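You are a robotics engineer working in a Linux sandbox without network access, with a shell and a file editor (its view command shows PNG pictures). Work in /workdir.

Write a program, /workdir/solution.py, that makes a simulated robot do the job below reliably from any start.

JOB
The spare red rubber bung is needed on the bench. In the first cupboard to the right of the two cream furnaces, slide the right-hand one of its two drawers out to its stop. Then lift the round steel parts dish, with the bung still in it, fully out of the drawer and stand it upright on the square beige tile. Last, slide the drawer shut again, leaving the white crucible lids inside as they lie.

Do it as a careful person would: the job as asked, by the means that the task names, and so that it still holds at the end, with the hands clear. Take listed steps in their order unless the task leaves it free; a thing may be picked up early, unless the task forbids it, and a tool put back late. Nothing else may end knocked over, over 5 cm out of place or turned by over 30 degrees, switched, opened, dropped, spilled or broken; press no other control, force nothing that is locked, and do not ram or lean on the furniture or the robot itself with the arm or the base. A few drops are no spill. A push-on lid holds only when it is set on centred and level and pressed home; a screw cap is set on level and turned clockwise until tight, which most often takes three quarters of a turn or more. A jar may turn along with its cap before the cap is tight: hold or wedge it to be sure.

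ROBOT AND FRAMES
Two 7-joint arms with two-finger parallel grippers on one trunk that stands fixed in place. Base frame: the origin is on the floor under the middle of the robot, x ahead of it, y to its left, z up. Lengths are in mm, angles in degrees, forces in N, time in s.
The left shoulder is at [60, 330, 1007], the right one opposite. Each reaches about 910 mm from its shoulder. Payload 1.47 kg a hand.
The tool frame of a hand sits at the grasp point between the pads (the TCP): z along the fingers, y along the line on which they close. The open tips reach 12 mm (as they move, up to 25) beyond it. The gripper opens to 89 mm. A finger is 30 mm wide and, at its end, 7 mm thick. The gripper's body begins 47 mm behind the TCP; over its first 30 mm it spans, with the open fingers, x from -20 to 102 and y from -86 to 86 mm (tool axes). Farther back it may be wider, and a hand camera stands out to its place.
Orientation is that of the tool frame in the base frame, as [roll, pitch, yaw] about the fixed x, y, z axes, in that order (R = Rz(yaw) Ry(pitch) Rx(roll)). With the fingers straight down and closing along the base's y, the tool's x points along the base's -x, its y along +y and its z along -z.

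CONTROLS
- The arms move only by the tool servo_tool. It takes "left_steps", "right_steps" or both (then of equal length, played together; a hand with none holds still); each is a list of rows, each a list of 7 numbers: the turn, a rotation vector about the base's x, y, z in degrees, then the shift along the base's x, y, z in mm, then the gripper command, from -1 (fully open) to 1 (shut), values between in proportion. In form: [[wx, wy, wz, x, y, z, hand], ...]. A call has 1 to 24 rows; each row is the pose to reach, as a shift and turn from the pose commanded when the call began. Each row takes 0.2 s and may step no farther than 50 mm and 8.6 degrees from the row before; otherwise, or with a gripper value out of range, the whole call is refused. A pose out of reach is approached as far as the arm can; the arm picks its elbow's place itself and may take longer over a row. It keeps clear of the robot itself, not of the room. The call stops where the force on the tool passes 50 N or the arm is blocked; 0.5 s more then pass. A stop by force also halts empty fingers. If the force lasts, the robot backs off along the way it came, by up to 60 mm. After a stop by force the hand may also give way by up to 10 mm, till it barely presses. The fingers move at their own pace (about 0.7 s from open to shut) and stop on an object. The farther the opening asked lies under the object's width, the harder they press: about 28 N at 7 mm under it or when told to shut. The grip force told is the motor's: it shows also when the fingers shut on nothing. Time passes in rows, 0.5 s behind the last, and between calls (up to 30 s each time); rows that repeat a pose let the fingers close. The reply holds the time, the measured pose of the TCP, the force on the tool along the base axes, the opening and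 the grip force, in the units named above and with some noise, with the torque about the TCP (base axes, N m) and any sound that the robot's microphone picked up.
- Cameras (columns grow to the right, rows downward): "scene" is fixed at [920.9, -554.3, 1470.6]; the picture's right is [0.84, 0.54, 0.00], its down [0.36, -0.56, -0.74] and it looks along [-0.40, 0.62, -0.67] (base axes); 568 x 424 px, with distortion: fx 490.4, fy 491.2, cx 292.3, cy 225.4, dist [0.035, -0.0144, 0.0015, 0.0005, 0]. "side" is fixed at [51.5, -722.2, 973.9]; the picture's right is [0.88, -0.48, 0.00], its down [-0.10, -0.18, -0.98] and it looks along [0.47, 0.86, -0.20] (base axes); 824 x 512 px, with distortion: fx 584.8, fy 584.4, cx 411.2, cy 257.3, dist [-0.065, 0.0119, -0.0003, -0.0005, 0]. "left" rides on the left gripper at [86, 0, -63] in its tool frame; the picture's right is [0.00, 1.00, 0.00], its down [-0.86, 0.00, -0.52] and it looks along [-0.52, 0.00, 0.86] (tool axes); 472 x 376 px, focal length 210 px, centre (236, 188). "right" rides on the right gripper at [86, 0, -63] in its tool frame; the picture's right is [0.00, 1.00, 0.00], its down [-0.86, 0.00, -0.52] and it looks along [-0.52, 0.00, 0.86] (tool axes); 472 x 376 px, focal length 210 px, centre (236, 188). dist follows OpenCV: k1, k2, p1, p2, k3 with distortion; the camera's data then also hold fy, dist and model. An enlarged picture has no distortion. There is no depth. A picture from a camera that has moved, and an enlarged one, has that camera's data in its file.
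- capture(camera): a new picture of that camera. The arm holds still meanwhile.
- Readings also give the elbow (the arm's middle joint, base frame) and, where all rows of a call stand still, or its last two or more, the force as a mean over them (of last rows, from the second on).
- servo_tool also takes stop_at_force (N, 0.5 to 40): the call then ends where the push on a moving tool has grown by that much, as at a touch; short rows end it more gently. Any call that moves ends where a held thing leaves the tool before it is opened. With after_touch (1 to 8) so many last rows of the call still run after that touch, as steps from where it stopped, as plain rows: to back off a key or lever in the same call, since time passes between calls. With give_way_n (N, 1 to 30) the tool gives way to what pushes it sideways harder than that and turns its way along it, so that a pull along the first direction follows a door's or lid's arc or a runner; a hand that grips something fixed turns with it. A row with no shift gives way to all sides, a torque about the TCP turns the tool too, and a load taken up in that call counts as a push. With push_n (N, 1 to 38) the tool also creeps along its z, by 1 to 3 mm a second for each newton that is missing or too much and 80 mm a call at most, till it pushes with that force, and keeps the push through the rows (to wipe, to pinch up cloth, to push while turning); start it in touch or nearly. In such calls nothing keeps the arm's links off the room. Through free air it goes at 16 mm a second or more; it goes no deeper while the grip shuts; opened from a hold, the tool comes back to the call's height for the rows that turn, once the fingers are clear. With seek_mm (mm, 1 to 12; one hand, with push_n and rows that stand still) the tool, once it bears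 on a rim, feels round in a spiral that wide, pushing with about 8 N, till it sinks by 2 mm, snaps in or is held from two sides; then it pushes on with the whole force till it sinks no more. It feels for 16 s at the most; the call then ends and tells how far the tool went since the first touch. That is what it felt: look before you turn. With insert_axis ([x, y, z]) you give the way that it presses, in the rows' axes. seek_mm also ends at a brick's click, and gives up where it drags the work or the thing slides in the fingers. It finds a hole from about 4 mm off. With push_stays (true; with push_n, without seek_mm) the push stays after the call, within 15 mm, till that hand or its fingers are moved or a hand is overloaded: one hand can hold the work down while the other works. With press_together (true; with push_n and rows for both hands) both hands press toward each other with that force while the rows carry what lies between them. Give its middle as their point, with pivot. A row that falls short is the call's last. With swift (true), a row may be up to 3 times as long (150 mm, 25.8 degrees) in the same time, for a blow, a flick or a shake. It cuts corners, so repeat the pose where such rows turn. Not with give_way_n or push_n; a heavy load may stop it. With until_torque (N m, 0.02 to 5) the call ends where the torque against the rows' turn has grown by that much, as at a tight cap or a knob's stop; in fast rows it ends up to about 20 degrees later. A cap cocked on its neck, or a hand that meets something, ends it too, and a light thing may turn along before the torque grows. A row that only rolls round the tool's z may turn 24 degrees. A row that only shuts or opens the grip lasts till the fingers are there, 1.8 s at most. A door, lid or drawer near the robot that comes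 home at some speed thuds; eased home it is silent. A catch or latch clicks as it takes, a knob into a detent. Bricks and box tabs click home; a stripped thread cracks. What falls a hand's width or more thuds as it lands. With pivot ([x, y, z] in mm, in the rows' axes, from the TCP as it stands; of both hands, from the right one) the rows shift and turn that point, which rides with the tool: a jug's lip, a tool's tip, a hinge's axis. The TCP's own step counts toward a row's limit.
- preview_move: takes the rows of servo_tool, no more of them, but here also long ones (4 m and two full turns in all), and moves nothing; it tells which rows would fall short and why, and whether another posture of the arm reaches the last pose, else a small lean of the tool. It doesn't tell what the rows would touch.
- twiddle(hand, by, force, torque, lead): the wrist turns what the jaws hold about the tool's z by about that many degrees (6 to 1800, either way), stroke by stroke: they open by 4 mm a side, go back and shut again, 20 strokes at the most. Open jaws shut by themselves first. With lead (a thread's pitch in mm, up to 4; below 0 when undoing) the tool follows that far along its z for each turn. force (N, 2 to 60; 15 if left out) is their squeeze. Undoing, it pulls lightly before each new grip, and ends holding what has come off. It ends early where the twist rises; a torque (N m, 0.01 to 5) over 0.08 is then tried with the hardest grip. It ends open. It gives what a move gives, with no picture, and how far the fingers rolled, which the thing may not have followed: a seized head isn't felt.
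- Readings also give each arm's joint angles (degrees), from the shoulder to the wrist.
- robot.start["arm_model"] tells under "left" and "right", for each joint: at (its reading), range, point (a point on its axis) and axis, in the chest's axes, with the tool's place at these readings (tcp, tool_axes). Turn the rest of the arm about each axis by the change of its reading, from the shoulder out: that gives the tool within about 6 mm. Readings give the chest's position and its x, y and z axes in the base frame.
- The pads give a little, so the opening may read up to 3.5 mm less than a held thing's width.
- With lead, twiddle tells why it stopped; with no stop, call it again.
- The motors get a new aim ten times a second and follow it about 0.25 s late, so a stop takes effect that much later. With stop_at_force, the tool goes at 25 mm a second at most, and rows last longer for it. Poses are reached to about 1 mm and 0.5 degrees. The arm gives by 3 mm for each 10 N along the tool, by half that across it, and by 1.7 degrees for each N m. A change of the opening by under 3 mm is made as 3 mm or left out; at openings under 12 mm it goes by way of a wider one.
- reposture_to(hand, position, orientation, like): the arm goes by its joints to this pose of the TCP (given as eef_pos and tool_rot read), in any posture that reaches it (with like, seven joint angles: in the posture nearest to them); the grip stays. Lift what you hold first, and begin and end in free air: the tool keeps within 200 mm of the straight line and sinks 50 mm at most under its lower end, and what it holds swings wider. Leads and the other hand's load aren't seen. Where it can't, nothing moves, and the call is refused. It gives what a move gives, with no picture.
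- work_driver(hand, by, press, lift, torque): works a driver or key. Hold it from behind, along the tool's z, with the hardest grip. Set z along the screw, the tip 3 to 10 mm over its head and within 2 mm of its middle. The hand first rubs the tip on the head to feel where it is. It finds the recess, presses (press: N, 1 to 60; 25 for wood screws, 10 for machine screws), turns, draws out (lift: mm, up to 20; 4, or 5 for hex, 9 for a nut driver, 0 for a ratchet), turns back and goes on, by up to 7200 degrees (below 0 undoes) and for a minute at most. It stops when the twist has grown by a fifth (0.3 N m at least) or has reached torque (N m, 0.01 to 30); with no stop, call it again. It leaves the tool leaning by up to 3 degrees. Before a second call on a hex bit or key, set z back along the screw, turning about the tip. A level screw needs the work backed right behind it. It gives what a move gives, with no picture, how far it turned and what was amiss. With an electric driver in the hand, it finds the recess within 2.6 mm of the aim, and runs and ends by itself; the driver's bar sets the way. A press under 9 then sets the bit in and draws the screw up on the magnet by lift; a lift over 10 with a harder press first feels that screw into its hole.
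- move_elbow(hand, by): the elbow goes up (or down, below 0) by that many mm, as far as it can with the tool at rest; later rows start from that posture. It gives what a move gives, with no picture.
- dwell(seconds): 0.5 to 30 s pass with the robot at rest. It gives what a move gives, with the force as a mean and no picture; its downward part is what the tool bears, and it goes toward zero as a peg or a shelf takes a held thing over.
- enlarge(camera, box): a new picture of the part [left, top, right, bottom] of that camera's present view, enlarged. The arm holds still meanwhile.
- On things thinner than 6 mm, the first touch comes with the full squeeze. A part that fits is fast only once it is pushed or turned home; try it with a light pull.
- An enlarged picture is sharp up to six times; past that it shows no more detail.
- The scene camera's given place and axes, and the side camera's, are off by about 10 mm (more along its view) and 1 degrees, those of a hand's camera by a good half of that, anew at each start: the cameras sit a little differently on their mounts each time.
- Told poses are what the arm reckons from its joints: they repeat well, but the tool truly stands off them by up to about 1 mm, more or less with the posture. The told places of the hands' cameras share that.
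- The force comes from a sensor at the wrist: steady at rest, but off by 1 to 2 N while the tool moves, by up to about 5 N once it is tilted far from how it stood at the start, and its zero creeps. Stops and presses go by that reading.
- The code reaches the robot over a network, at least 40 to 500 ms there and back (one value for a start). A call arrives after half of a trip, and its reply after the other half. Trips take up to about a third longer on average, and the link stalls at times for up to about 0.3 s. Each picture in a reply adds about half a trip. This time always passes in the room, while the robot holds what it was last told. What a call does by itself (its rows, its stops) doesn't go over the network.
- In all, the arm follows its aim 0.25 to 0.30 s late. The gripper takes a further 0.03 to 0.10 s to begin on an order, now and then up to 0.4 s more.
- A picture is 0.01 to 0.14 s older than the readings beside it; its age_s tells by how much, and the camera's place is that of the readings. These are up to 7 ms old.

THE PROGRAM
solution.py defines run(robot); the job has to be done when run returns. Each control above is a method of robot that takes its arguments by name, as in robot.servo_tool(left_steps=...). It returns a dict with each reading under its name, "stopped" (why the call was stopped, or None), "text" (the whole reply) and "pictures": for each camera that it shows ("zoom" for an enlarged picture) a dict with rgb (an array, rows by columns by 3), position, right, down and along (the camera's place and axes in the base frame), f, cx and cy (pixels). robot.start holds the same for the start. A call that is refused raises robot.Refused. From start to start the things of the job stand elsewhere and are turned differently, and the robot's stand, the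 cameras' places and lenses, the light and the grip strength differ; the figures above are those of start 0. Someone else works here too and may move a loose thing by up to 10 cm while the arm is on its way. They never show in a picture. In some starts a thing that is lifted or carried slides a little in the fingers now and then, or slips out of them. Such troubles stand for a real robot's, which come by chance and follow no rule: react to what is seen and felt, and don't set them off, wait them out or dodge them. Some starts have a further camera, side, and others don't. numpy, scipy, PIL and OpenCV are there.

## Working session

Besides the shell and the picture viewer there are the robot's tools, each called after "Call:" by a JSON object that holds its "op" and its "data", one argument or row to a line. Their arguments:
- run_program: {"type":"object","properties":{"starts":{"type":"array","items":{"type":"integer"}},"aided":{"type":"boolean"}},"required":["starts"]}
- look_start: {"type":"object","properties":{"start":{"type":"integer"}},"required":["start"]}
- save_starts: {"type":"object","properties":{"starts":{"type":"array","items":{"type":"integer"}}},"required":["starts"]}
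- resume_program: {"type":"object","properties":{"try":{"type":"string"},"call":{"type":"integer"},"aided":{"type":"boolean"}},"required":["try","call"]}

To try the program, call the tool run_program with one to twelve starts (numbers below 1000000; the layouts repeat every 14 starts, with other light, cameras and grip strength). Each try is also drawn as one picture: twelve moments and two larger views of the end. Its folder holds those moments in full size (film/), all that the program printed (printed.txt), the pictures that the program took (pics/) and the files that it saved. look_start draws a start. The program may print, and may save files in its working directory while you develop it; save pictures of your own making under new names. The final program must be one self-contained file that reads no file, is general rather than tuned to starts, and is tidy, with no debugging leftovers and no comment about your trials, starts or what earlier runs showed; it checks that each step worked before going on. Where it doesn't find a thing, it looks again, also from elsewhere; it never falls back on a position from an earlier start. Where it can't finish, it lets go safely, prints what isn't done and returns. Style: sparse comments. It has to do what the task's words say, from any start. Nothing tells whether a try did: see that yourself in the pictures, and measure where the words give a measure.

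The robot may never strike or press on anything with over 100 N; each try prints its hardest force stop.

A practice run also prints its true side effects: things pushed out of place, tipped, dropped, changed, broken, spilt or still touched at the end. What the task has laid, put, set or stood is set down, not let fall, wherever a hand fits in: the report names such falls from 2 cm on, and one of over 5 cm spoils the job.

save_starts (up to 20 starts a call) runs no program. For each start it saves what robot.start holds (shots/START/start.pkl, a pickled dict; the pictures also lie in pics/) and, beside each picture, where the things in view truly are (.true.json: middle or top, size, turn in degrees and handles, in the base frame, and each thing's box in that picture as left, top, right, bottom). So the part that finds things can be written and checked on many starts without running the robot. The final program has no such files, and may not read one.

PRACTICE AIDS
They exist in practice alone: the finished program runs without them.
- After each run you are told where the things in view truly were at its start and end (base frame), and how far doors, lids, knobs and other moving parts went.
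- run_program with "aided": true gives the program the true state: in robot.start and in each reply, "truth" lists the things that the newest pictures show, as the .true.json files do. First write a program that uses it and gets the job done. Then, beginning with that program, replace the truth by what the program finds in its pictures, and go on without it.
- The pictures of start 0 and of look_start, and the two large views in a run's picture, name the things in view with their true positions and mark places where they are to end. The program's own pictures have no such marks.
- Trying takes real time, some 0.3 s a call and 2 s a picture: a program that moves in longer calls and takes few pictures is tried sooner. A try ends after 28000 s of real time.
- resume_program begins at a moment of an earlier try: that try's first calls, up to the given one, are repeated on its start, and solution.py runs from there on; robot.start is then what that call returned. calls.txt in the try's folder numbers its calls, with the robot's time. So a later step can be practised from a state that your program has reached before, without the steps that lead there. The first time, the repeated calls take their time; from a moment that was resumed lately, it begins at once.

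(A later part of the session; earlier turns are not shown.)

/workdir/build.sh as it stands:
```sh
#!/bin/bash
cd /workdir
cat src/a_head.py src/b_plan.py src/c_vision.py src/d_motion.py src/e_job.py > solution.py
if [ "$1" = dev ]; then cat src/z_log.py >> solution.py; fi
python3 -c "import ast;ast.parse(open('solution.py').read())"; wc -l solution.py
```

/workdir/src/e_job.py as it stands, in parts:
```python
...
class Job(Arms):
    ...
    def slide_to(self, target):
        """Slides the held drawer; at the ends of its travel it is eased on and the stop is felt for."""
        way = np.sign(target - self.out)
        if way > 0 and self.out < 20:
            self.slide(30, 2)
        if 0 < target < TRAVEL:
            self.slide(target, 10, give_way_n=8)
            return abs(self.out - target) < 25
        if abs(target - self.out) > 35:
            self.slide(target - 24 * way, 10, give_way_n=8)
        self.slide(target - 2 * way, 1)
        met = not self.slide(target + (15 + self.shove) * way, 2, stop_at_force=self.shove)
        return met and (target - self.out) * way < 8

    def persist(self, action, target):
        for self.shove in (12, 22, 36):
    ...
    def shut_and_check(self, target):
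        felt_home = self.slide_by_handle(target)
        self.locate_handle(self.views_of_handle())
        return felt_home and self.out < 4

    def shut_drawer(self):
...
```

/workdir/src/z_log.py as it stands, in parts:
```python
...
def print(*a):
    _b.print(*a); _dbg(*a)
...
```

View /workdir/runs/014_start241321/film.png

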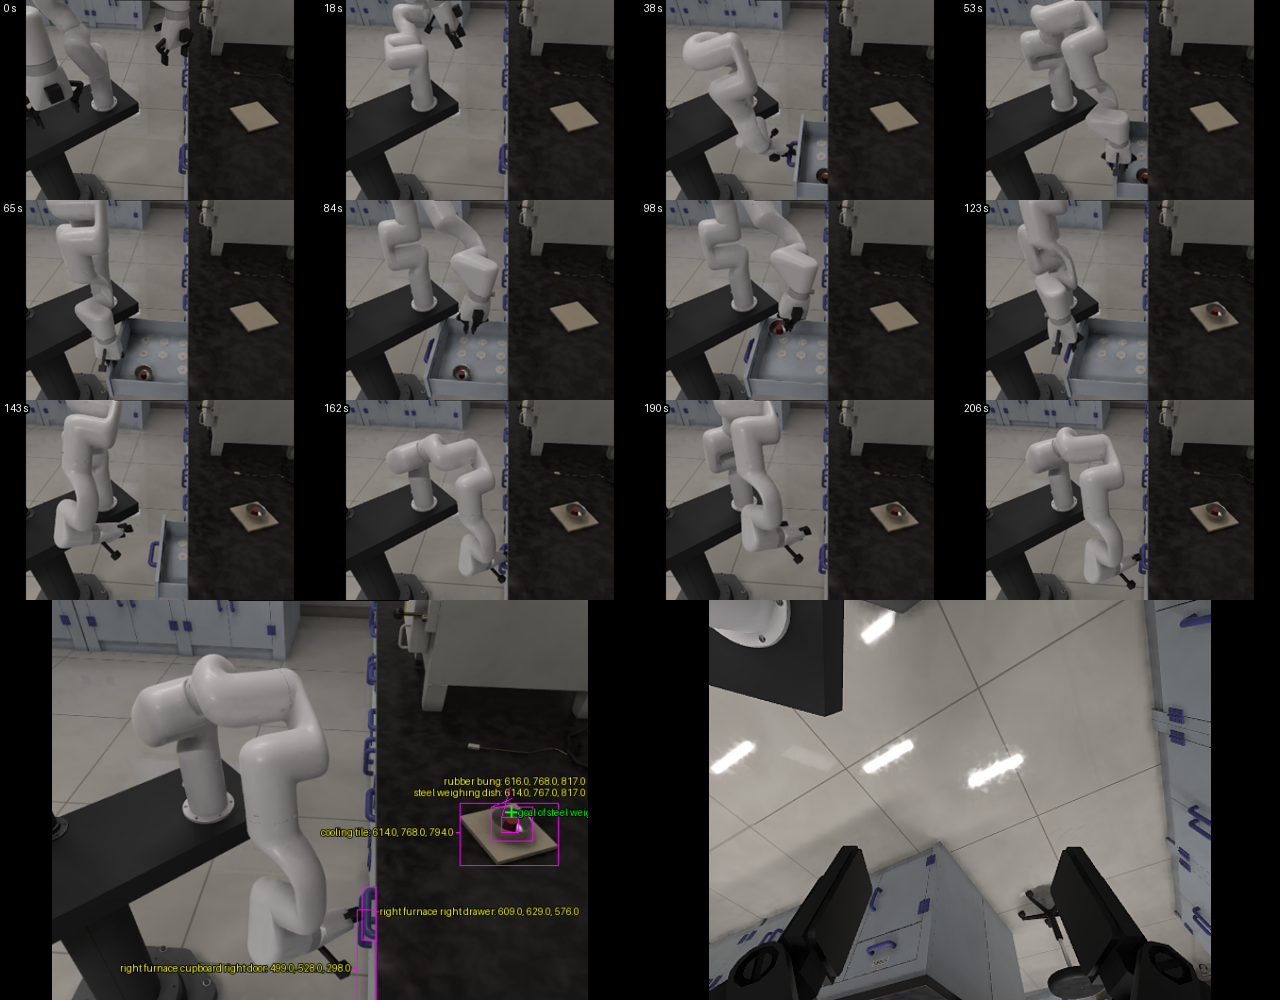

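```bash
cd /workdir && cp solution.py final_v1.py && cat src/z_log.py && ./build.sh dev
```

```text
# ======== development logging
import pickle as _pickle, inspect as _inspect
np.set_printoptions(precision=1, suppress=True, linewidth=200)
_LOG = []
import builtins as _b
_DBG = open('debug.txt', 'w')
def _dbg(*a):
    _b.print(*a, file=_DBG, flush=True)
def print(*a):
    _b.print(*a); _dbg(*a)
_send, _picture, _ranked = Arms.send, Arms.picture, Arms.ranked
def _send2(self, hand, motions, **o):
    ok = _send(self, hand, motions, **o); s = self.state
    extra = s['text'].split('chest axes')[1].split('\n', 1)[1:] if 'chest axes' in s['text'] else ''
    _dbg(' ', s['t'], hand[0], len(motions), {k[:4]: round(v) for k, v in o.items()} or '', s[hand + '_eef_pos'], 'F', s[hand + '_wrist_force'], 'w', s[hand + '_width'], s[hand + '_grasp_force'],
          'q', np.round(s[hand + '_joint angles']).astype(int), (s['stopped'] or '').split('): ')[-1][:30], [k + ':' + str(v) for k, v in s.items() if 'sound' in k or 'heard' in k] or '', [e for e in ''.join(extra).split('\n') if e and not e.startswith('stopped')] or '')
    return ok
def _picture2(self, hand):
    v = _picture(self, hand); r = self.state
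    _LOG.append(dict(view=dict(r['pictures'][hand]), v=v, hand=hand, pose=self.pose(hand), width=self.width(hand), truth=r.get('truth'), t=r.get('t'), out=self.out,
                     who=[f.function for f in _inspect.stack(0)[1:4]], lens=self.lens[hand],
                     bench=None if self.room is None else (self.room.bench.origin, self.room.bench.facing)))
    _dbg('  PIC', len(_LOG) - 1, _LOG[-1]['who'], 'lens', self.lens[hand][0], '%.2f' % self.lens[hand][1], [(x['name'][-4:], x['centre'], x['tilt']) for x in (r.get('truth') or []) if x['name'][-4:] in ('dish', 'bung', 'tile')] or '')
    return v
def _ranked2(self, hand, routes, outs=None):
    f = _ranked(self, hand, routes, outs)
    _dbg('  PLAN', hand, _inspect.stack(0)[1].function, len(routes), '->', len(f), getattr(f[0].pinch, 'lean', '') if f else '')
    return f
Arms.send, Arms.picture, Arms.ranked = _send2, _picture2, _ranked2
def _show(x):
    if isinstance(x, Frame): return 'Frame(%s %.1f)' % (x.origin[:2], x.facing)
    if isinstance(x, (tuple, list)): return '(' + ', '.join(_show(y) for y in x) + ')'
    if isinstance(x, (float, np.floating)): return '%.2f' % x
    return str(x)
def _traced(f):
    def g(*a, **k):
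        r = f(*a, **k); _dbg('    SEE', f.__name__, _show(r)); return r
    return g
for _n in ('find_bench', 'find_furnace', 'find_drawer', 'find_handles', 'find_tile', 'find_dish', 'fit_rim'):
    globals()[_n] = _traced(globals()[_n])
_run = run
def run(robot):
    try:
        _run(robot)
    finally:
        _pickle.dump(dict(log=_LOG, start=robot.start), open('log.pkl', 'wb'))
1092 solution.py
```

Call:
{"op": "run_program", "data": {
  "starts": [241321]
}}

```text
start 241321: the program ran to its end; ended at 203 s after 93 calls; force stops 0; side effects: none; picture: runs/015_start241321/film.png
truly, at the start (base frame, mm): right furnace right drawer middle [609.0, 629.0, 576.0], slid to 0.0 (shut 0.0, open 360.0); cooling tile middle [614.0, 768.0, 794.0], turned -111.0 degrees
truly, at the end (base frame, mm): right furnace right drawer middle [609.0, 629.0, 576.0], slid to -0.0 (shut 0.0, open 360.0); steel weighing dish middle [619.0, 767.0, 817.0], turned -132.0 degrees; cooling tile middle [614.0, 768.0, 794.0], turned -111.0 degrees; right furnace cupboard right door middle [499.0, 528.0, 298.0], turned to 0.0 degrees (shut 0.0, open 105.0); rubber bung middle [619.0, 767.0, 817.0], turned -133.0 degrees
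truly, parts that move: right furnace right drawer slides from 0 (shut) to 360 (open) mm: 0 at the start, 0 to 360 on the way, -0 at the end; right furnace cupboard right door turns from 0 (shut) to 105 (open) degrees: 0 at the start, 0 to 0 on the way, 0 at the end; right furnace left drawer slides from 0 (shut) to 360 (open) mm: 0 at the start, 0 to 0 on the way, 0 at the end
Not done: shutting the drawer, drawing the hand back (the drawer couldn't be slid).
```

```bash
cd /workdir && cut -c1-230 runs/015_start241321/debug.txt | (head -42; echo ...; tail -66)
```

```text
    SEE find_bench Frame([473.1 481.4] 45.5)
  PLAN left view_from 72 -> 0 
  PLAN left view_from 72 -> 21 
  3.8 l 13  [372.2, 498.2, 1079.2] F [0.2, -0.2, 0.0] w 88.8 0.1 q [-40 -24   9 122   4  82  48]   
  8.4 l 19  [202.4, 467.5, 1099.4] F [-1.1, -0.2, -0.1] w 88.8 0.1 q [ -4 -58   3 143 -32 104 -77]   
  PIC 0 ['view_from', 'views_of_bench', '<genexpr>'] lens [  6.7   2.3 -11. ] 0.72 
    SEE find_furnace 601.16
  PLAN left view_from 72 -> 66 
  12.1 l 9  [211.7, 458.5, 1100.4] F [-1.0, -0.7, -0.6] w 88.8 0.0 q [  22  -85  -12  148  -36  102 -127]   
  PIC 1 ['view_from', 'views_of_bench', 'survey'] lens [  6.7   2.3 -11. ] 0.72 
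    SEE find_handles ([462.8 487.3 598. ], [187.7 769.1 598. ])
    SEE find_drawer Frame([462.8 487.3] 44.7)
    SEE find_tile Frame([599.  753.2] 68.0)
  PLAN right park 126 -> 76 
  17.9 r 14  [378.4, -416.0, 1059.7] F [0.2, 0.2, -0.1] w 88.8 0.0 q [  14  -32  -22  129  -11   82 -108]   
  PLAN left approach 120 -> 17 
  21.4 l 12  [406.3, 388.0, 900.0] F [-2.1, -0.7, -1.1] w 41.7 0.1 q [  49  -19  -31  154  -67   68 -156]   
  PLAN left approach 1 -> 1 
  24.7 l 8  [442.5, 423.2, 658.7] F [-2.1, -0.2, -1.0] w 41.7 0.0 q [  39   43  -33  137  -87   26 -116]   
  PIC 2 ['views_of_handle', 'first_found', 'locate_handle'] lens [  6.7   2.3 -11. ] 0.72 
    SEE find_handles ([473.9 495.5 598. ])
  26.5 l 2  [463.0, 464.0, 627.3] F [-1.8, -0.8, -1.1] w 41.7 0.0 q [  34   53  -34  129  -94   21 -110]   
  29.3 l 9 {'stop': 6} [472.1, 491.2, 600.6] F [-4.1, -2.2, 0.2] w 41.7 0.0 q [  29   59  -34  123 -100   20 -106]   
  30.8 l 1  [472.6, 491.6, 599.6] F [-3.4, -2.5, -1.6] w 21.6 27.6 q [  29   59  -34  123  -99   19 -107]   
  34.7 l 15  [454.3, 473.5, 599.8] F [1.6, 1.5, -3.3] w 21.6 28.6 q [  32   58  -33  126  -99   21 -104]   
  38.4 l 14 {'give': 8} [359.8, 378.9, 599.7] F [1.3, 1.5, -3.0] w 21.6 27.9 q [ 45  51 -23 140 -89  30 -98]   
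  40.4 l 1  [356.4, 376.5, 600.8] F [-1.9, -0.4, -1.0] w 42.0 0.0 q [ 45  51 -23 141 -88  30 -99]   
  41.9 l 3  [343.9, 341.6, 634.2] F [-1.9, -0.5, -0.8] w 42.0 0.1 q [  48   41  -20  146  -78   34 -106]   
  PLAN left approach 180 -> 7 
  45.6 l 13  [344.3, 340.8, 779.1] F [-2.0, -0.6, -0.8] w 42.0 0.0 q [ 54   3 -27 160 -65  53 -32]   
  48.6 l 11  [481.8, 334.2, 779.8] F [-0.2, -0.2, 0.3] w 48.0 0.0 q [ 30  13 -30 139  13  31 -56]   
  PLAN left approach 1 -> 1 
  50.0 l 2  [480.9, 334.1, 713.9] F [0.2, -0.2, 0.1] w 48.0 0.0 q [ 24  24 -22 138  24  21 -64]   
  52.6 l 8 {'stop': 6} [480.8, 334.1, 677.5] F [0.1, -0.1, 0.2] w 48.0 0.0 q [ 19  30 -15 136  29  16 -67]   
  54.1 l 1  [479.5, 332.6, 678.0] F [-2.0, -2.3, 0.3] w 15.9 28.5 q [ 19  30 -15 136  29  16 -67]   
  58.6 l 18 {'give': 8} [357.2, 211.0, 678.1] F [1.9, 3.6, 0.0] w 15.9 27.8 q [ 37  21  -7 155  36   4 -50]   
  62.2 l 14  [347.5, 201.2, 678.0] F [3.1, 2.2, -0.3] w 15.9 28.3 q [ 38  21  -6 156  36   3 -48]   
  65.7 l 13  [339.0, 192.6, 677.8] F [3.2, 1.5, 0.1] w 15.9 28.2 q [ 40  21  -5 157  37   3 -47]   
  68.3 l 15 {'stop': 12} [332.7, 186.5, 678.1] F [-0.2, -0.4, 0.4] w 15.9 27.5 q [ 42  20  -5 157  37   2 -45] the force on the tool changed   
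  69.8 l 1  [333.0, 186.4, 678.2] F [0.1, -0.1, 0.0] w 48.0 0.1 q [ 42  20  -6 157  37   4 -45]   
  71.5 l 4  [332.5, 186.7, 757.6] F [0.1, -0.2, 0.1] w 48.0 0.1 q [ 63  -2 -36 162  -3  20 -15]   
  PLAN left view_from 216 -> 125 
...
q [  4  51   8 114 -70  68  43]   
  PIC 8 ['views_of_handle', 'first_found', 'locate_handle'] lens [  6.7   2.3 -11. ] 0.72 
    SEE find_handles ([473.  489.8 598. ])
  PLAN left approach 120 -> 40 
  166.8 l 5  [480.0, 410.6, 799.6] F [-2.2, -0.4, -1.1] w 42.3 0.1 q [  3  26  11 125 -62  73  29]   
  168.1 l 2  [441.5, 381.7, 800.4] F [-2.3, -0.6, -1.1] w 42.3 0.0 q [  6  22  13 131 -59  74  34]   
  PLAN left approach 1 -> 1 
  170.0 l 5  [477.3, 416.5, 646.8] F [-1.9, -0.6, -0.9] w 42.3 0.0 q [  4  51   7 115 -70  67  43]   
  PIC 9 ['views_of_handle', 'first_found', 'locate_handle'] lens [  6.7   2.3 -11. ] 0.72 
    SEE find_handles ([473.  489.4 598. ])
  171.9 l 2  [476.1, 452.0, 622.5] F [-2.2, -0.3, -1.1] w 42.3 0.1 q [  2  54   4 114 -74  63  44]   
  174.6 l 9 {'stop': 6} [472.7, 485.8, 599.6] F [-2.1, -0.5, -1.0] w 42.3 0.1 q [  0  57   1 112 -78  60  46]   
  176.1 l 1  [473.6, 486.3, 600.9] F [-0.9, 0.9, 1.2] w 21.6 28.4 q [  0  57   1 112 -78  60  46]   
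  177.6 l 3  [473.7, 486.3, 600.8] F [-5.8, -3.3, 5.2] w 21.9 27.7 q [  0  57   1 112 -78  60  46]   
  180.1 l 21 {'stop': 22} [474.0, 486.5, 600.5] F [-1.2, -0.4, 0.1] w 21.6 27.9 q [ -1  58   2 112 -78  61  44] the force on the tool changed   
  181.4 l 1  [473.9, 487.2, 600.1] F [-2.1, -0.6, -1.5] w 42.3 0.0 q [  0  58   2 112 -79  60  46]   
  183.3 l 5  [480.1, 411.5, 649.5] F [-1.9, -0.5, -1.2] w 42.3 0.1 q [  5  50   8 115 -70  67  43]   
  PIC 10 ['views_of_handle', 'first_found', 'locate_handle'] lens [  6.7   2.3 -11. ] 0.72 
    SEE find_handles ([473.4 488.9 598. ])
  PLAN left approach 120 -> 40 
  186.0 l 5  [479.3, 411.7, 799.2] F [-1.9, -0.3, -1.1] w 42.3 0.0 q [  3  26  10 125 -62  73  30]   
  187.3 l 2  [441.6, 381.2, 799.6] F [-2.2, -0.4, -1.3] w 42.3 0.0 q [  6  22  13 131 -58  75  33]   
  PLAN left approach 1 -> 1 
  189.2 l 5  [477.3, 416.3, 647.0] F [-2.1, -0.4, -1.1] w 42.3 0.0 q [  4  50   7 115 -70  67  43]   
  PIC 11 ['views_of_handle', 'first_found', 'locate_handle'] lens [  6.7   2.3 -11. ] 0.72 
    SEE find_handles ([473.4 489.2 598. ])
  190.9 l 2  [475.3, 451.7, 622.8] F [-2.3, -0.5, -1.0] w 42.3 0.0 q [  2  54   4 114 -75  63  44]   
  193.6 l 9 {'stop': 6} [474.5, 486.1, 600.2] F [-2.3, -0.5, -0.9] w 42.3 0.0 q [  1  58   1 112 -79  60  46]   
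  195.1 l 1  [474.3, 486.0, 600.3] F [-2.5, -0.3, -0.8] w 21.6 27.5 q [  1  58   1 112 -78  60  46]   
  196.6 l 3  [474.3, 486.0, 600.3] F [-5.4, -2.7, 0.7] w 21.6 28.0 q [  1  58   1 112 -78  60  46]   
  199.7 l 24 {'stop': 36} [477.1, 488.0, 597.0] F [-2.3, -0.7, -0.9] w 21.6 27.1 q [ -1  59   2 110 -76  61  42] the force on the tool changed   
  201.0 l 1  [476.2, 487.8, 597.0] F [-3.9, -1.1, -1.6] w 42.0 0.0 q [ -1  59   2 110 -76  61  42]   
  202.9 l 5  [482.9, 412.5, 646.2] F [-2.1, -0.1, -1.0] w 42.3 0.0 q [  4  52   8 112 -68  68  40]   
  PIC 12 ['views_of_handle', 'first_found', 'locate_handle'] lens [  6.7   2.3 -11. ] 0.72 
    SEE find_handles ([473.6 489.3 598. ])
Not done: shutting the drawer, drawing the hand back (the drawer couldn't be slid).
```

```bash
cd /workdir && cut -c1-200 runs/015_start241321/debug.txt | sed -n 42,130p | grep -n -A32 "PIC 6\|PIC 7" | tail -40
```

```text
42-  131.8 l 1  [479.0, 333.9, 677.7] F [0.2, -0.2, -0.1] w 47.7 0.0 q [-22  31  17 136 -30  17 -23]   
43-  133.6 l 4  [480.1, 334.9, 758.4] F [0.2, 0.0, -0.1] w 47.7 0.0 q [-31  16  28 139 -18  27 -33]   
44-  PLAN left approach 120 -> 28 
45-  137.3 l 13  [480.9, 334.1, 799.9] F [0.4, 0.0, -0.2] w 47.7 0.0 q [-17   8  16 139  -5  34  58]   
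46-  140.7 l 13  [330.1, 273.1, 799.8] F [-2.3, -0.4, -1.1] w 41.7 0.1 q [  9  19  32 138 -44  82  46]   
47-  PLAN left approach 1 -> 1 
48-  142.7 l 5  [366.7, 306.5, 646.5] F [-1.9, -0.5, -1.0] w 42.0 0.0 q [ 11  49  20 126 -62  74  58]   
49:  PIC 7 ['views_of_handle', 'first_found', 'locate_handle'] lens [  6.7   2.3 -11. ] 0.72 
50-    SEE find_handles ([364.8 381.9 598. ])
51-  144.5 l 2  [367.1, 345.0, 622.9] F [-1.9, -0.6, -1.1] w 41.7 0.1 q [  9  51  15 127 -68  70  59]   
52-  147.1 l 9 {'stop': 6} [365.3, 378.7, 600.2] F [-2.1, -0.4, -1.2] w 41.7 0.1 q [  7  54  12 127 -73  66  61]   
53-  148.6 l 1  [365.8, 378.7, 600.6] F [-1.4, 0.6, 1.1] w 21.9 28.2 q [  7  54  12 127 -73  66  61]   
54-  152.3 l 14 {'give': 8} [457.7, 470.6, 600.5] F [-6.0, -2.1, 2.0] w 21.6 28.1 q [  0  57   4 115 -78  62  48]   
55-  155.8 l 13  [472.4, 485.2, 600.5] F [3.4, 5.6, -1.3] w 21.6 28.2 q [ -1  57   3 113 -79  61  46]   
56-  159.3 l 13  [473.6, 486.2, 600.6] F [-12.3, -6.3, 4.8] w 21.6 27.6 q [ -1  58   3 112 -79  61  46]   
57-  161.2 l 17 {'stop': 12} [473.8, 486.3, 600.4] F [-3.7, 0.5, 0.5] w 21.6 27.6 q [ -1  58   3 112 -78  61  45] the force on the tool changed   
58-  162.4 l 1  [474.6, 485.6, 600.2] F [-2.0, -0.5, -1.0] w 42.3 0.0 q [ -1  58   2 112 -79  61  46]   
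59-  164.3 l 5  [481.6, 410.4, 649.0] F [-2.2, -0.4, -1.3] w 42.3 0.0 q [  4  51   8 114 -70  68  43]   
60-  PIC 8 ['views_of_handle', 'first_found', 'locate_handle'] lens [  6.7   2.3 -11. ] 0.72 
61-    SEE find_handles ([473.  489.8 598. ])
62-  PLAN left approach 120 -> 40 
63-  166.8 l 5  [480.0, 410.6, 799.6] F [-2.2, -0.4, -1.1] w 42.3 0.1 q [  3  26  11 125 -62  73  29]   
64-  168.1 l 2  [441.5, 381.7, 800.4] F [-2.3, -0.6, -1.1] w 42.3 0.0 q [  6  22  13 131 -59  74  34]   
65-  PLAN left approach 1 -> 1 
66-  170.0 l 5  [477.3, 416.5, 646.8] F [-1.9, -0.6, -0.9] w 42.3 0.0 q [  4  51   7 115 -70  67  43]   
67-  PIC 9 ['views_of_handle', 'first_found', 'locate_handle'] lens [  6.7   2.3 -11. ] 0.72 
68-    SEE find_handles ([473.  489.4 598. ])
69-  171.9 l 2  [476.1, 452.0, 622.5] F [-2.2, -0.3, -1.1] w 42.3 0.1 q [  2  54   4 114 -74  63  44]   
70-  174.6 l 9 {'stop': 6} [472.7, 485.8, 599.6] F [-2.1, -0.5, -1.0] w 42.3 0.1 q [  0  57   1 112 -78  60  46]   
71-  176.1 l 1  [473.6, 486.3, 600.9] F [-0.9, 0.9, 1.2] w 21.6 28.4 q [  0  57   1 112 -78  60  46]   
72-  177.6 l 3  [473.7, 486.3, 600.8] F [-5.8, -3.3, 5.2] w 21.9 27.7 q [  0  57   1 112 -78  60  46]   
73-  180.1 l 21 {'stop': 22} [474.0, 486.5, 600.5] F [-1.2, -0.4, 0.1] w 21.6 27.9 q [ -1  58   2 112 -78  61  44] the force on the tool changed   
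74-  181.4 l 1  [473.9, 487.2, 600.1] F [-2.1, -0.6, -1.5] w 42.3 0.0 q [  0  58   2 112 -79  60  46]   
75-  183.3 l 5  [480.1, 411.5, 649.5] F [-1.9, -0.5, -1.2] w 42.3 0.1 q [  5  50   8 115 -70  67  43]   
76-  PIC 10 ['views_of_handle', 'first_found', 'locate_handle'] lens [  6.7   2.3 -11. ] 0.72 
77-    SEE find_handles ([473.4 488.9 598. ])
78-  PLAN left approach 120 -> 40 
79-  186.0 l 5  [479.3, 411.7, 799.2] F [-1.9, -0.3, -1.1] w 42.3 0.0 q [  3  26  10 125 -62  73  30]   
80-  187.3 l 2  [441.6, 381.2, 799.6] F [-2.2, -0.4, -1.3] w 42.3 0.0 q [  6  22  13 131 -58  75  33]   
81-  PLAN left approach 1 -> 1 
```

```bash
cd /workdir && python3 - <<'E'
import glob,re,numpy as np
rows=[]
for f in sorted(glob.glob('runs/0*_start*/debug.txt')):
    L=open(f).read().split('\n')
    dr=[l for l in L if 'SEE find_drawer Frame' in l]
    if not dr: continue
    m=re.findall(r'-?\d+\.?\d*',dr[-1].split('Frame')[1]); o=np.array(m[:2],float); fa=np.radians(float(m[2]))
    n=np.array([np.cos(fa),np.sin(fa)]); t=np.array([-n[1],n[0]])
    hs=[]
    for k,l in enumerate(L):
        if 'PIC' in l and 'views_of_handle' in l and 'find_handles' in L[k+1]:
            for g in re.findall(r'\[([^\]]*)\]',L[k+1]):
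                p=np.array(g.split(),float)[:2]
                if abs((p-o)@t)<60: hs.append(p)
    if len(hs)>=3 and abs((hs[-1]-hs[0])@n)<30:
        rows.append((f.split('/')[1],-(hs[-1]-hs[0])@n,(hs[-1]-hs[0])@t))
for r in rows: print('%-20s out %.1f  t %.1f'%r)
a=np.array([r[1] for r in rows]); print(len(a),a.mean(),a.std())
E
```

```text
008_start0           out 0.8  t -0.1
008_start12          out 0.3  t -0.1
008_start3           out -1.9  t 0.2
008_start6           out 0.1  t -0.5
009_start100         out 0.7  t -0.1
009_start102         out 1.9  t -3.8
009_start103         out -1.2  t -0.0
009_start104         out -0.7  t 1.4
009_start105         out 0.5  t -0.1
009_start106         out 0.5  t 0.5
009_start107         out 0.4  t 0.1
009_start108         out 0.4  t -0.4
009_start109         out -0.2  t 0.3
009_start111         out -0.2  t -0.4
009_start98          out 0.2  t -0.1
010_start102         out 2.4  t -4.2
010_start113         out 2.0  t 0.4
010_start115         out 2.3  t 5.2
010_start118         out -0.1  t 0.2
010_start124         out -0.0  t -0.1
010_start127         out -0.3  t -0.1
010_start130         out -0.1  t -0.1
010_start99          out 3.8  t 1.6
011_start200         out -0.0  t -0.1
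011_start201         out -0.2  t -0.5
011_start202         out -0.1  t 1.6
011_start203         out -0.2  t -0.8
011_start204         out 0.1  t -0.2
011_start205         out -2.3  t -0.2
011_start206         out 0.1  t -4.7
011_start207         out 0.3  t 0.3
011_start208         out 0.0  t 0.1
011_start209         out -1.2  t 0.9
011_start210         out 0.3  t 0.3
011_start211         out 1.6  t -5.1
012_start210         out 0.5  t 0.2
012_start5           out 3.8  t -0.8
012_start6           out -0.1  t -0.1
015_start241321      out 4.6  t -4.2
39 0.47973986743480357 1.4042771984539002
```

```bash
cd /workdir && python3 - <<'E'
p='src/e_job.py'
s=open(p).read()
old='''        return met and (target - self.out) * way < 8

'''
new='''        return met and (target - self.out) * way < self.slack() + 3

    def slack(self):
        """How far from its expected place a stop is believed: more, the harder it was tried."""
        return 2 + self.shove / 4

'''
assert old in s
s=s.replace(old,new)
old='''        return felt_home and self.out < 4
'''
new='''        return felt_home and self.out < self.slack()
'''
assert old in s
s=s.replace(old,new)
open(p,'w').write(s)
E
./build.sh dev; cat report.sh
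```

```text
1096 solution.py
#!/bin/bash
# unusual events of a batch
for d in /workdir/runs/$1_start*; do
  echo "$(basename $d): pics $(grep -c PIC $d/debug.txt) plans $(grep PLAN $d/debug.txt | awk '{printf "%s ",$6}') widths $(awk '/dish_routes/{f=1} /aim_at_tile/{if(f&&!g){g=1}} f&&/ w [0-9]\.[0-9] /{for(i=1;i<=NF;i++) if($i=="w") {if(!a)a=$(i+1); b=$(i+1)}} END{print a"->"b}' $d/debug.txt)"
  grep -E "None|heard|stop': (22|36)|stop': (6|4)\}.*changed|-> 0 |left the|blocked|find_handles \(\)" $d/debug.txt | cut -c1-200
done
```

Call:
{"op": "run_program", "data": {
  "starts": [241321,500001,611112,722223,833334,944445,55556,166667,277778,388889,499990,71234]
}}

```text
start 241321: the program ran to its end; ended at 171 s after 70 calls; force stops 0; side effects: none; picture: runs/016_start241321/film.png
truly, at the start (base frame, mm): right furnace right drawer middle [609.0, 629.0, 576.0], slid to 0.0 (shut 0.0, open 360.0); cooling tile middle [614.0, 768.0, 794.0], turned -111.0 degrees
truly, at the end (base frame, mm): right furnace right drawer middle [609.0, 629.0, 576.0], slid to -0.0 (shut 0.0, open 360.0); steel weighing dish middle [615.0, 766.0, 817.0], turned -130.0 degrees; cooling tile middle [614.0, 768.0, 794.0], turned -111.0 degrees; right furnace latch middle [59.0, 1004.0, 1066.0], turned to -0.0 degrees (shut 0.0, open 120.0)
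truly, parts that move: right furnace right drawer slides from 0 (shut) to 360 (open) mm: 0 at the start, 0 to 360 on the way, -0 at the end; right furnace cupboard right door turns from 0 (shut) to 105 (open) degrees: 0 at the start, 0 to 0 on the way, 0 at the end; right furnace left drawer slides from 0 (shut) to 360 (open) mm: 0 at the start, 0 to 0 on the way, 0 at the end; right furnace latch turns from 0 (shut) to 120 (open) degrees: -0 at the start, -0 to -0 on the way, -0 at the end
The dish stands on the tile with the bung in it, and the drawer is shut.

start 500001: the program ran to its end; ended at 148 s after 70 calls; force stops 0; side effects: none; picture: runs/016_start500001/film.png
truly, at the start (base frame, mm): right furnace right drawer middle [825.0, 64.0, 576.0], slid to 0.0 (shut 0.0, open 360.0); cooling tile middle [743.0, 56.0, 794.0], turned 162.0 degrees
truly, at the end (base frame, mm): right furnace right drawer middle [825.0, 64.0, 576.0], slid to -0.0 (shut 0.0, open 360.0); steel weighing dish middle [744.0, 63.0, 817.0], turned 74.0 degrees; cooling tile middle [743.0, 56.0, 794.0], turned 162.0 degrees
truly, parts that move: right furnace right drawer slides from 0 (shut) to 360 (open) mm: 0 at the start, 0 to 360 on the way, -0 at the end; right furnace cupboard right door turns from 0 (shut) to 105 (open) degrees: 0 at the start, 0 to 0 on the way, 0 at the end; right furnace left drawer slides from 0 (shut) to 360 (open) mm: 0 at the start, 0 to 0 on the way, 0 at the end
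The dish stands on the tile with the bung in it, and the drawer is shut.

start 611112: the program ran to its end; ended at 152 s after 73 calls; force stops 0; side effects: none; picture: runs/016_start611112/film.png
truly, at the start (base frame, mm): right furnace right drawer middle [775.0, 64.0, 576.0], slid to 0.0 (shut 0.0, open 360.0); cooling tile middle [739.0, 183.0, 794.0], turned -67.0 degrees
truly, at the end (base frame, mm): right furnace right drawer middle [775.0, 64.0, 576.0], slid to 0.0 (shut 0.0, open 360.0); steel weighing dish middle [740.0, 186.0, 817.0], turned 68.0 degrees; cooling tile middle [739.0, 183.0, 794.0], turned -67.0 degrees
truly, parts that move: right furnace right drawer slides from 0 (shut) to 360 (open) mm: 0 at the start, 0 to 360 on the way, 0 at the end; right furnace cupboard right door turns from 0 (shut) to 105 (open) degrees: 0 at the start, 0 to 0 on the way, 0 at the end; right furnace left drawer slides from 0 (shut) to 360 (open) mm: 0 at the start, 0 to 0 on the way, 0 at the end
The dish stands on the tile with the bung in it, and the drawer is shut.

start 722223: the program ran to its end; ended at 157 s after 73 calls; force stops 0; side effects: none; picture: runs/016_start722223/film.png
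truly, at the start (base frame, mm): right furnace right drawer middle [825.0, 64.0, 576.0], slid to 0.0 (shut 0.0, open 360.0); cooling tile middle [743.0, 56.0, 794.0], turned 162.0 degrees
truly, at the end (base frame, mm): right furnace right drawer middle [825.0, 64.0, 576.0], slid to 0.0 (shut 0.0, open 360.0); steel weighing dish middle [746.0, 56.0, 817.0], turned 66.0 degrees; cooling tile middle [743.0, 56.0, 794.0], turned 162.0 degrees
truly, parts that move: right furnace right drawer slides from 0 (shut) to 360 (open) mm: 0 at the start, 0 to 360 on the way, 0 at the end; right furnace cupboard right door turns from 0 (shut) to 105 (open) degrees: 0 at the start, 0 to 0 on the way, 0 at the end; right furnace left drawer slides from 0 (shut) to 360 (open) mm: 0 at the start, 0 to 0 on the way, 0 at the end
The dish stands on the tile with the bung in it, and the drawer is shut.

start 833334: the program ran to its end; ended at 160 s after 74 calls; force stops 0; side effects: none; picture: runs/016_start833334/film.png
truly, at the start (base frame, mm): right furnace right drawer middle [775.0, 64.0, 576.0], slid to 0.0 (shut 0.0, open 360.0); cooling tile middle [739.0, 183.0, 794.0], turned -67.0 degrees
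truly, at the end (base frame, mm): right furnace right drawer middle [775.0, 64.0, 576.0], slid to -0.0 (shut 0.0, open 360.0); steel weighing dish middle [741.0, 184.0, 817.0], turned 114.0 degrees; cooling tile middle [739.0, 183.0, 794.0], turned -67.0 degrees
truly, parts that move: right furnace right drawer slides from 0 (shut) to 360 (open) mm: 0 at the start, 0 to 360 on the way, -0 at the end; right furnace cupboard right door turns from 0 (shut) to 105 (open) degrees: 0 at the start, 0 to 0 on the way, 0 at the end; right furnace left drawer slides from 0 (shut) to 360 (open) mm: 0 at the start, 0 to 0 on the way, 0 at the end
The dish stands on the tile with the bung in it, and the drawer is shut.

start 944445: the program ran to its end; ended at 171 s after 87 calls; force stops 0; side effects: bung tipped; bung was pushed out of place; picture: runs/016_start944445/film.png
truly, at the start (base frame, mm): right furnace right drawer middle [825.0, 64.0, 576.0], slid to 0.0 (shut 0.0, open 360.0); cooling tile middle [743.0, 56.0, 794.0], turned 162.0 degrees
truly, at the end (base frame, mm): right furnace right drawer middle [825.0, 64.0, 576.0], slid to 0.0 (shut 0.0, open 360.0); cooling tile middle [743.0, 56.0, 794.0], turned 162.0 degrees
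truly, parts that move: right furnace right drawer slides from 0 (shut) to 360 (open) mm: 0 at the start, 0 to 360 on the way, 0 at the end; right furnace cupboard right door turns from 0 (shut) to 105 (open) degrees: 0 at the start, 0 to 0 on the way, 0 at the end; right furnace left drawer slides from 0 (shut) to 360 (open) mm: 0 at the start, 0 to 0 on the way, 0 at the end
The dish stands on the tile with the bung in it, and the drawer is shut.

start 55556: the program ran to its end; ended at 163 s after 72 calls; force stops 0; side effects: none; picture: runs/016_start55556/film.png
truly, at the start (base frame, mm): right furnace right drawer middle [785.0, 169.0, 576.0], slid to 0.0 (shut 0.0, open 360.0); cooling tile middle [919.0, 337.0, 794.0], turned 40.0 degrees; right furnace latch middle [236.0, 545.0, 1066.0], turned to -0.0 degrees (shut 0.0, open 120.0)
truly, at the end (base frame, mm): right furnace right drawer middle [785.0, 169.0, 576.0], slid to -0.0 (shut 0.0, open 360.0); steel weighing dish middle [920.0, 342.0, 817.0], turned 143.0 degrees; cooling tile middle [919.0, 337.0, 794.0], turned 40.0 degrees; right furnace latch middle [236.0, 545.0, 1066.0], turned to -0.0 degrees (shut 0.0, open 120.0); spare thermocouple middle [616.0, 622.0, 792.0], turned 35.0 degrees; right furnace door middle [133.0, 710.0, 1073.0], turned to 0.0 degrees (shut 0.0, open 110.0)
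truly, parts that move: right furnace right drawer slides from 0 (shut) to 360 (open) mm: 0 at the start, 0 to 360 on the way, -0 at the end; right furnace latch turns from 0 (shut) to 120 (open) degrees: -0 at the start, -0 to -0 on the way, -0 at the end; right furnace cupboard right door turns from 0 (shut) to 105 (open) degrees: 0 at the start, 0 to 0 on the way, 0 at the end; right furnace left drawer slides from 0 (shut) to 360 (open) mm: 0 at the start, 0 to 0 on the way, 0 at the end; right furnace door turns from 0 (shut) to 110 (open) degrees: 0 at the start, 0 to 0 on the way, 0 at the end
The dish stands on the tile with the bung in it, and the drawer is shut.

start 166667: the program ran to its end; ended at 157 s after 72 calls; force stops 0; side effects: none; picture: runs/016_start166667/film.png
truly, at the start (base frame, mm): right furnace right drawer middle [825.0, 14.0, 576.0], slid to 0.0 (shut 0.0, open 360.0); cooling tile middle [890.0, 148.0, 794.0], turned -25.0 degrees
truly, at the end (base frame, mm): right furnace right drawer middle [825.0, 14.0, 576.0], slid to 0.0 (shut 0.0, open 360.0); steel weighing dish middle [891.0, 149.0, 817.0], turned 74.0 degrees; cooling tile middle [890.0, 148.0, 794.0], turned -25.0 degrees
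truly, parts that move: right furnace right drawer slides from 0 (shut) to 360 (open) mm: 0 at the start, 0 to 360 on the way, 0 at the end; right furnace cupboard right door turns from 0 (shut) to 105 (open) degrees: 0 at the start, 0 to 0 on the way, 0 at the end; right furnace left drawer slides from 0 (shut) to 360 (open) mm: 0 at the start, 0 to 0 on the way, 0 at the end
The dish stands on the tile with the bung in it, and the drawer is shut.

start 277778: the program ran to its end; ended at 149 s after 71 calls; force stops 0; side effects: none; picture: runs/016_start277778/film.png
truly, at the start (base frame, mm): right furnace right drawer middle [785.0, 169.0, 576.0], slid to 0.0 (shut 0.0, open 360.0); cooling tile middle [919.0, 337.0, 794.0], turned 40.0 degrees; spare thermocouple middle [616.0, 622.0, 792.0], turned 35.0 degrees; right furnace latch middle [236.0, 545.0, 1066.0], turned to -0.0 degrees (shut 0.0, open 120.0)
truly, at the end (base frame, mm): right furnace right drawer middle [785.0, 169.0, 576.0], slid to 0.0 (shut 0.0, open 360.0); steel weighing dish middle [917.0, 340.0, 817.0], turned 136.0 degrees; cooling tile middle [919.0, 337.0, 794.0], turned 40.0 degrees; right furnace latch middle [236.0, 545.0, 1066.0], turned to -0.0 degrees (shut 0.0, open 120.0); spare thermocouple middle [616.0, 622.0, 792.0], turned 35.0 degrees; right furnace door middle [133.0, 710.0, 1073.0], turned to 0.0 degrees (shut 0.0, open 110.0); right furnace controller power switch middle [296.0, 670.0, 1367.0], turned to 24.0 degrees (shut 0.0, open 24.0)
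truly, parts that move: right furnace right drawer slides from 0 (shut) to 360 (open) mm: 0 at the start, 0 to 360 on the way, 0 at the end; right furnace latch turns from 0 (shut) to 120 (open) degrees: -0 at the start, -0 to -0 on the way, -0 at the end; right furnace cupboard right door turns from 0 (shut) to 105 (open) degrees: 0 at the start, 0 to 0 on the way, 0 at the end; right furnace left drawer slides from 0 (shut) to 360 (open) mm: 0 at the start, 0 to 0 on the way, 0 at the end; right furnace door turns from 0 (shut) to 110 (open) degrees: 0 at the start, 0 to 0 on the way, 0 at the end; right furnace controller power switch turns from 0 (shut) to 24 (open) degrees: 24 at the start, 24 to 24 on the way, 24 at the end
The dish stands on the tile with the bung in it, and the drawer is shut.

start 388889: the program ran to its end; ended at 149 s after 73 calls; force stops 0; side effects: none; picture: runs/016_start388889/film.png
truly, at the start (base frame, mm): right furnace right drawer middle [825.0, 14.0, 576.0], slid to 0.0 (shut 0.0, open 360.0); cooling tile middle [890.0, 148.0, 794.0], turned -25.0 degrees
truly, at the end (base frame, mm): right furnace right drawer middle [825.0, 14.0, 576.0], slid to 0.0 (shut 0.0, open 360.0); steel weighing dish middle [879.0, 154.0, 817.0], turned 98.0 degrees; cooling tile middle [890.0, 148.0, 794.0], turned -25.0 degrees
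truly, parts that move: right furnace right drawer slides from 0 (shut) to 360 (open) mm: 0 at the start, 0 to 360 on the way, 0 at the end; right furnace cupboard right door turns from 0 (shut) to 105 (open) degrees: 0 at the start, 0 to 0 on the way, 0 at the end; right furnace left drawer slides from 0 (shut) to 360 (open) mm: 0 at the start, 0 to 0 on the way, 0 at the end
The dish stands on the tile with the bung in it, and the drawer is shut.

start 499990: the program ran to its end; ended at 154 s after 71 calls; force stops 0; side effects: none; picture: runs/016_start499990/film.png
truly, at the start (base frame, mm): right furnace right drawer middle [785.0, 169.0, 576.0], slid to 0.0 (shut 0.0, open 360.0); cooling tile middle [875.0, 286.0, 794.0], turned -101.0 degrees; right furnace latch middle [236.0, 545.0, 1066.0], turned to -0.0 degrees (shut 0.0, open 120.0)
truly, at the end (base frame, mm): right furnace right drawer middle [785.0, 169.0, 576.0], slid to 0.0 (shut 0.0, open 360.0); steel weighing dish middle [877.0, 292.0, 817.0], turned 116.0 degrees; cooling tile middle [875.0, 286.0, 794.0], turned -101.0 degrees; right furnace latch middle [236.0, 545.0, 1066.0], turned to -0.0 degrees (shut 0.0, open 120.0); spare thermocouple middle [616.0, 622.0, 792.0], turned 35.0 degrees; right furnace door middle [133.0, 710.0, 1073.0], turned to 0.0 degrees (shut 0.0, open 110.0)
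truly, parts that move: right furnace right drawer slides from 0 (shut) to 360 (open) mm: 0 at the start, 0 to 360 on the way, 0 at the end; right furnace latch turns from 0 (shut) to 120 (open) degrees: -0 at the start, -0 to -0 on the way, -0 at the end; right furnace cupboard right door turns from 0 (shut) to 105 (open) degrees: 0 at the start, 0 to 0 on the way, 0 at the end; right furnace left drawer slides from 0 (shut) to 360 (open) mm: 0 at the start, 0 to 0 on the way, 0 at the end; right furnace door turns from 0 (shut) to 110 (open) degrees: 0 at the start, 0 to 0 on the way, 0 at the end
The dish stands on the tile with the bung in it, and the drawer is shut.

start 71234: the program ran to its end; ended at 154 s after 73 calls; force stops 0; side effects: none; picture: runs/016_start71234/film.png
truly, at the start (base frame, mm): right furnace right drawer middle [785.0, 169.0, 576.0], slid to 0.0 (shut 0.0, open 360.0); cooling tile middle [866.0, 369.0, 794.0], turned 114.0 degrees; right furnace latch middle [236.0, 545.0, 1066.0], turned to -0.0 degrees (shut 0.0, open 120.0); spare thermocouple middle [616.0, 622.0, 792.0], turned 35.0 degrees; right furnace left drawer middle [506.0, 449.0, 576.0], slid to 0.0 (shut 0.0, open 360.0)
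truly, at the end (base frame, mm): right furnace right drawer middle [785.0, 169.0, 576.0], slid to 0.0 (shut 0.0, open 360.0); steel weighing dish middle [872.0, 373.0, 817.0], turned 118.0 degrees; cooling tile middle [866.0, 369.0, 794.0], turned 114.0 degrees; right furnace latch middle [236.0, 545.0, 1066.0], turned to -0.0 degrees (shut 0.0, open 120.0); spare thermocouple middle [616.0, 622.0, 792.0], turned 35.0 degrees; right furnace door middle [133.0, 710.0, 1073.0], turned to 0.0 degrees (shut 0.0, open 110.0); right furnace controller power switch middle [296.0, 670.0, 1367.0], turned to 24.0 degrees (shut 0.0, open 24.0)
truly, parts that move: right furnace right drawer slides from 0 (shut) to 360 (open) mm: 0 at the start, 0 to 360 on the way, 0 at the end; right furnace latch turns from 0 (shut) to 120 (open) degrees: -0 at the start, -0 to -0 on the way, -0 at the end; right furnace left drawer slides from 0 (shut) to 360 (open) mm: 0 at the start, 0 to 0 on the way, 0 at the end; right furnace cupboard right door turns from 0 (shut) to 105 (open) degrees: 0 at the start, 0 to 0 on the way, 0 at the end; right furnace door turns from 0 (shut) to 110 (open) degrees: 0 at the start, 0 to 0 on the way, 0 at the end; right furnace controller power switch turns from 0 (shut) to 24 (open) degrees: 24 at the start, 24 to 24 on the way, 24 at the end
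The dish stands on the tile with the bung in it, and the drawer is shut.
```

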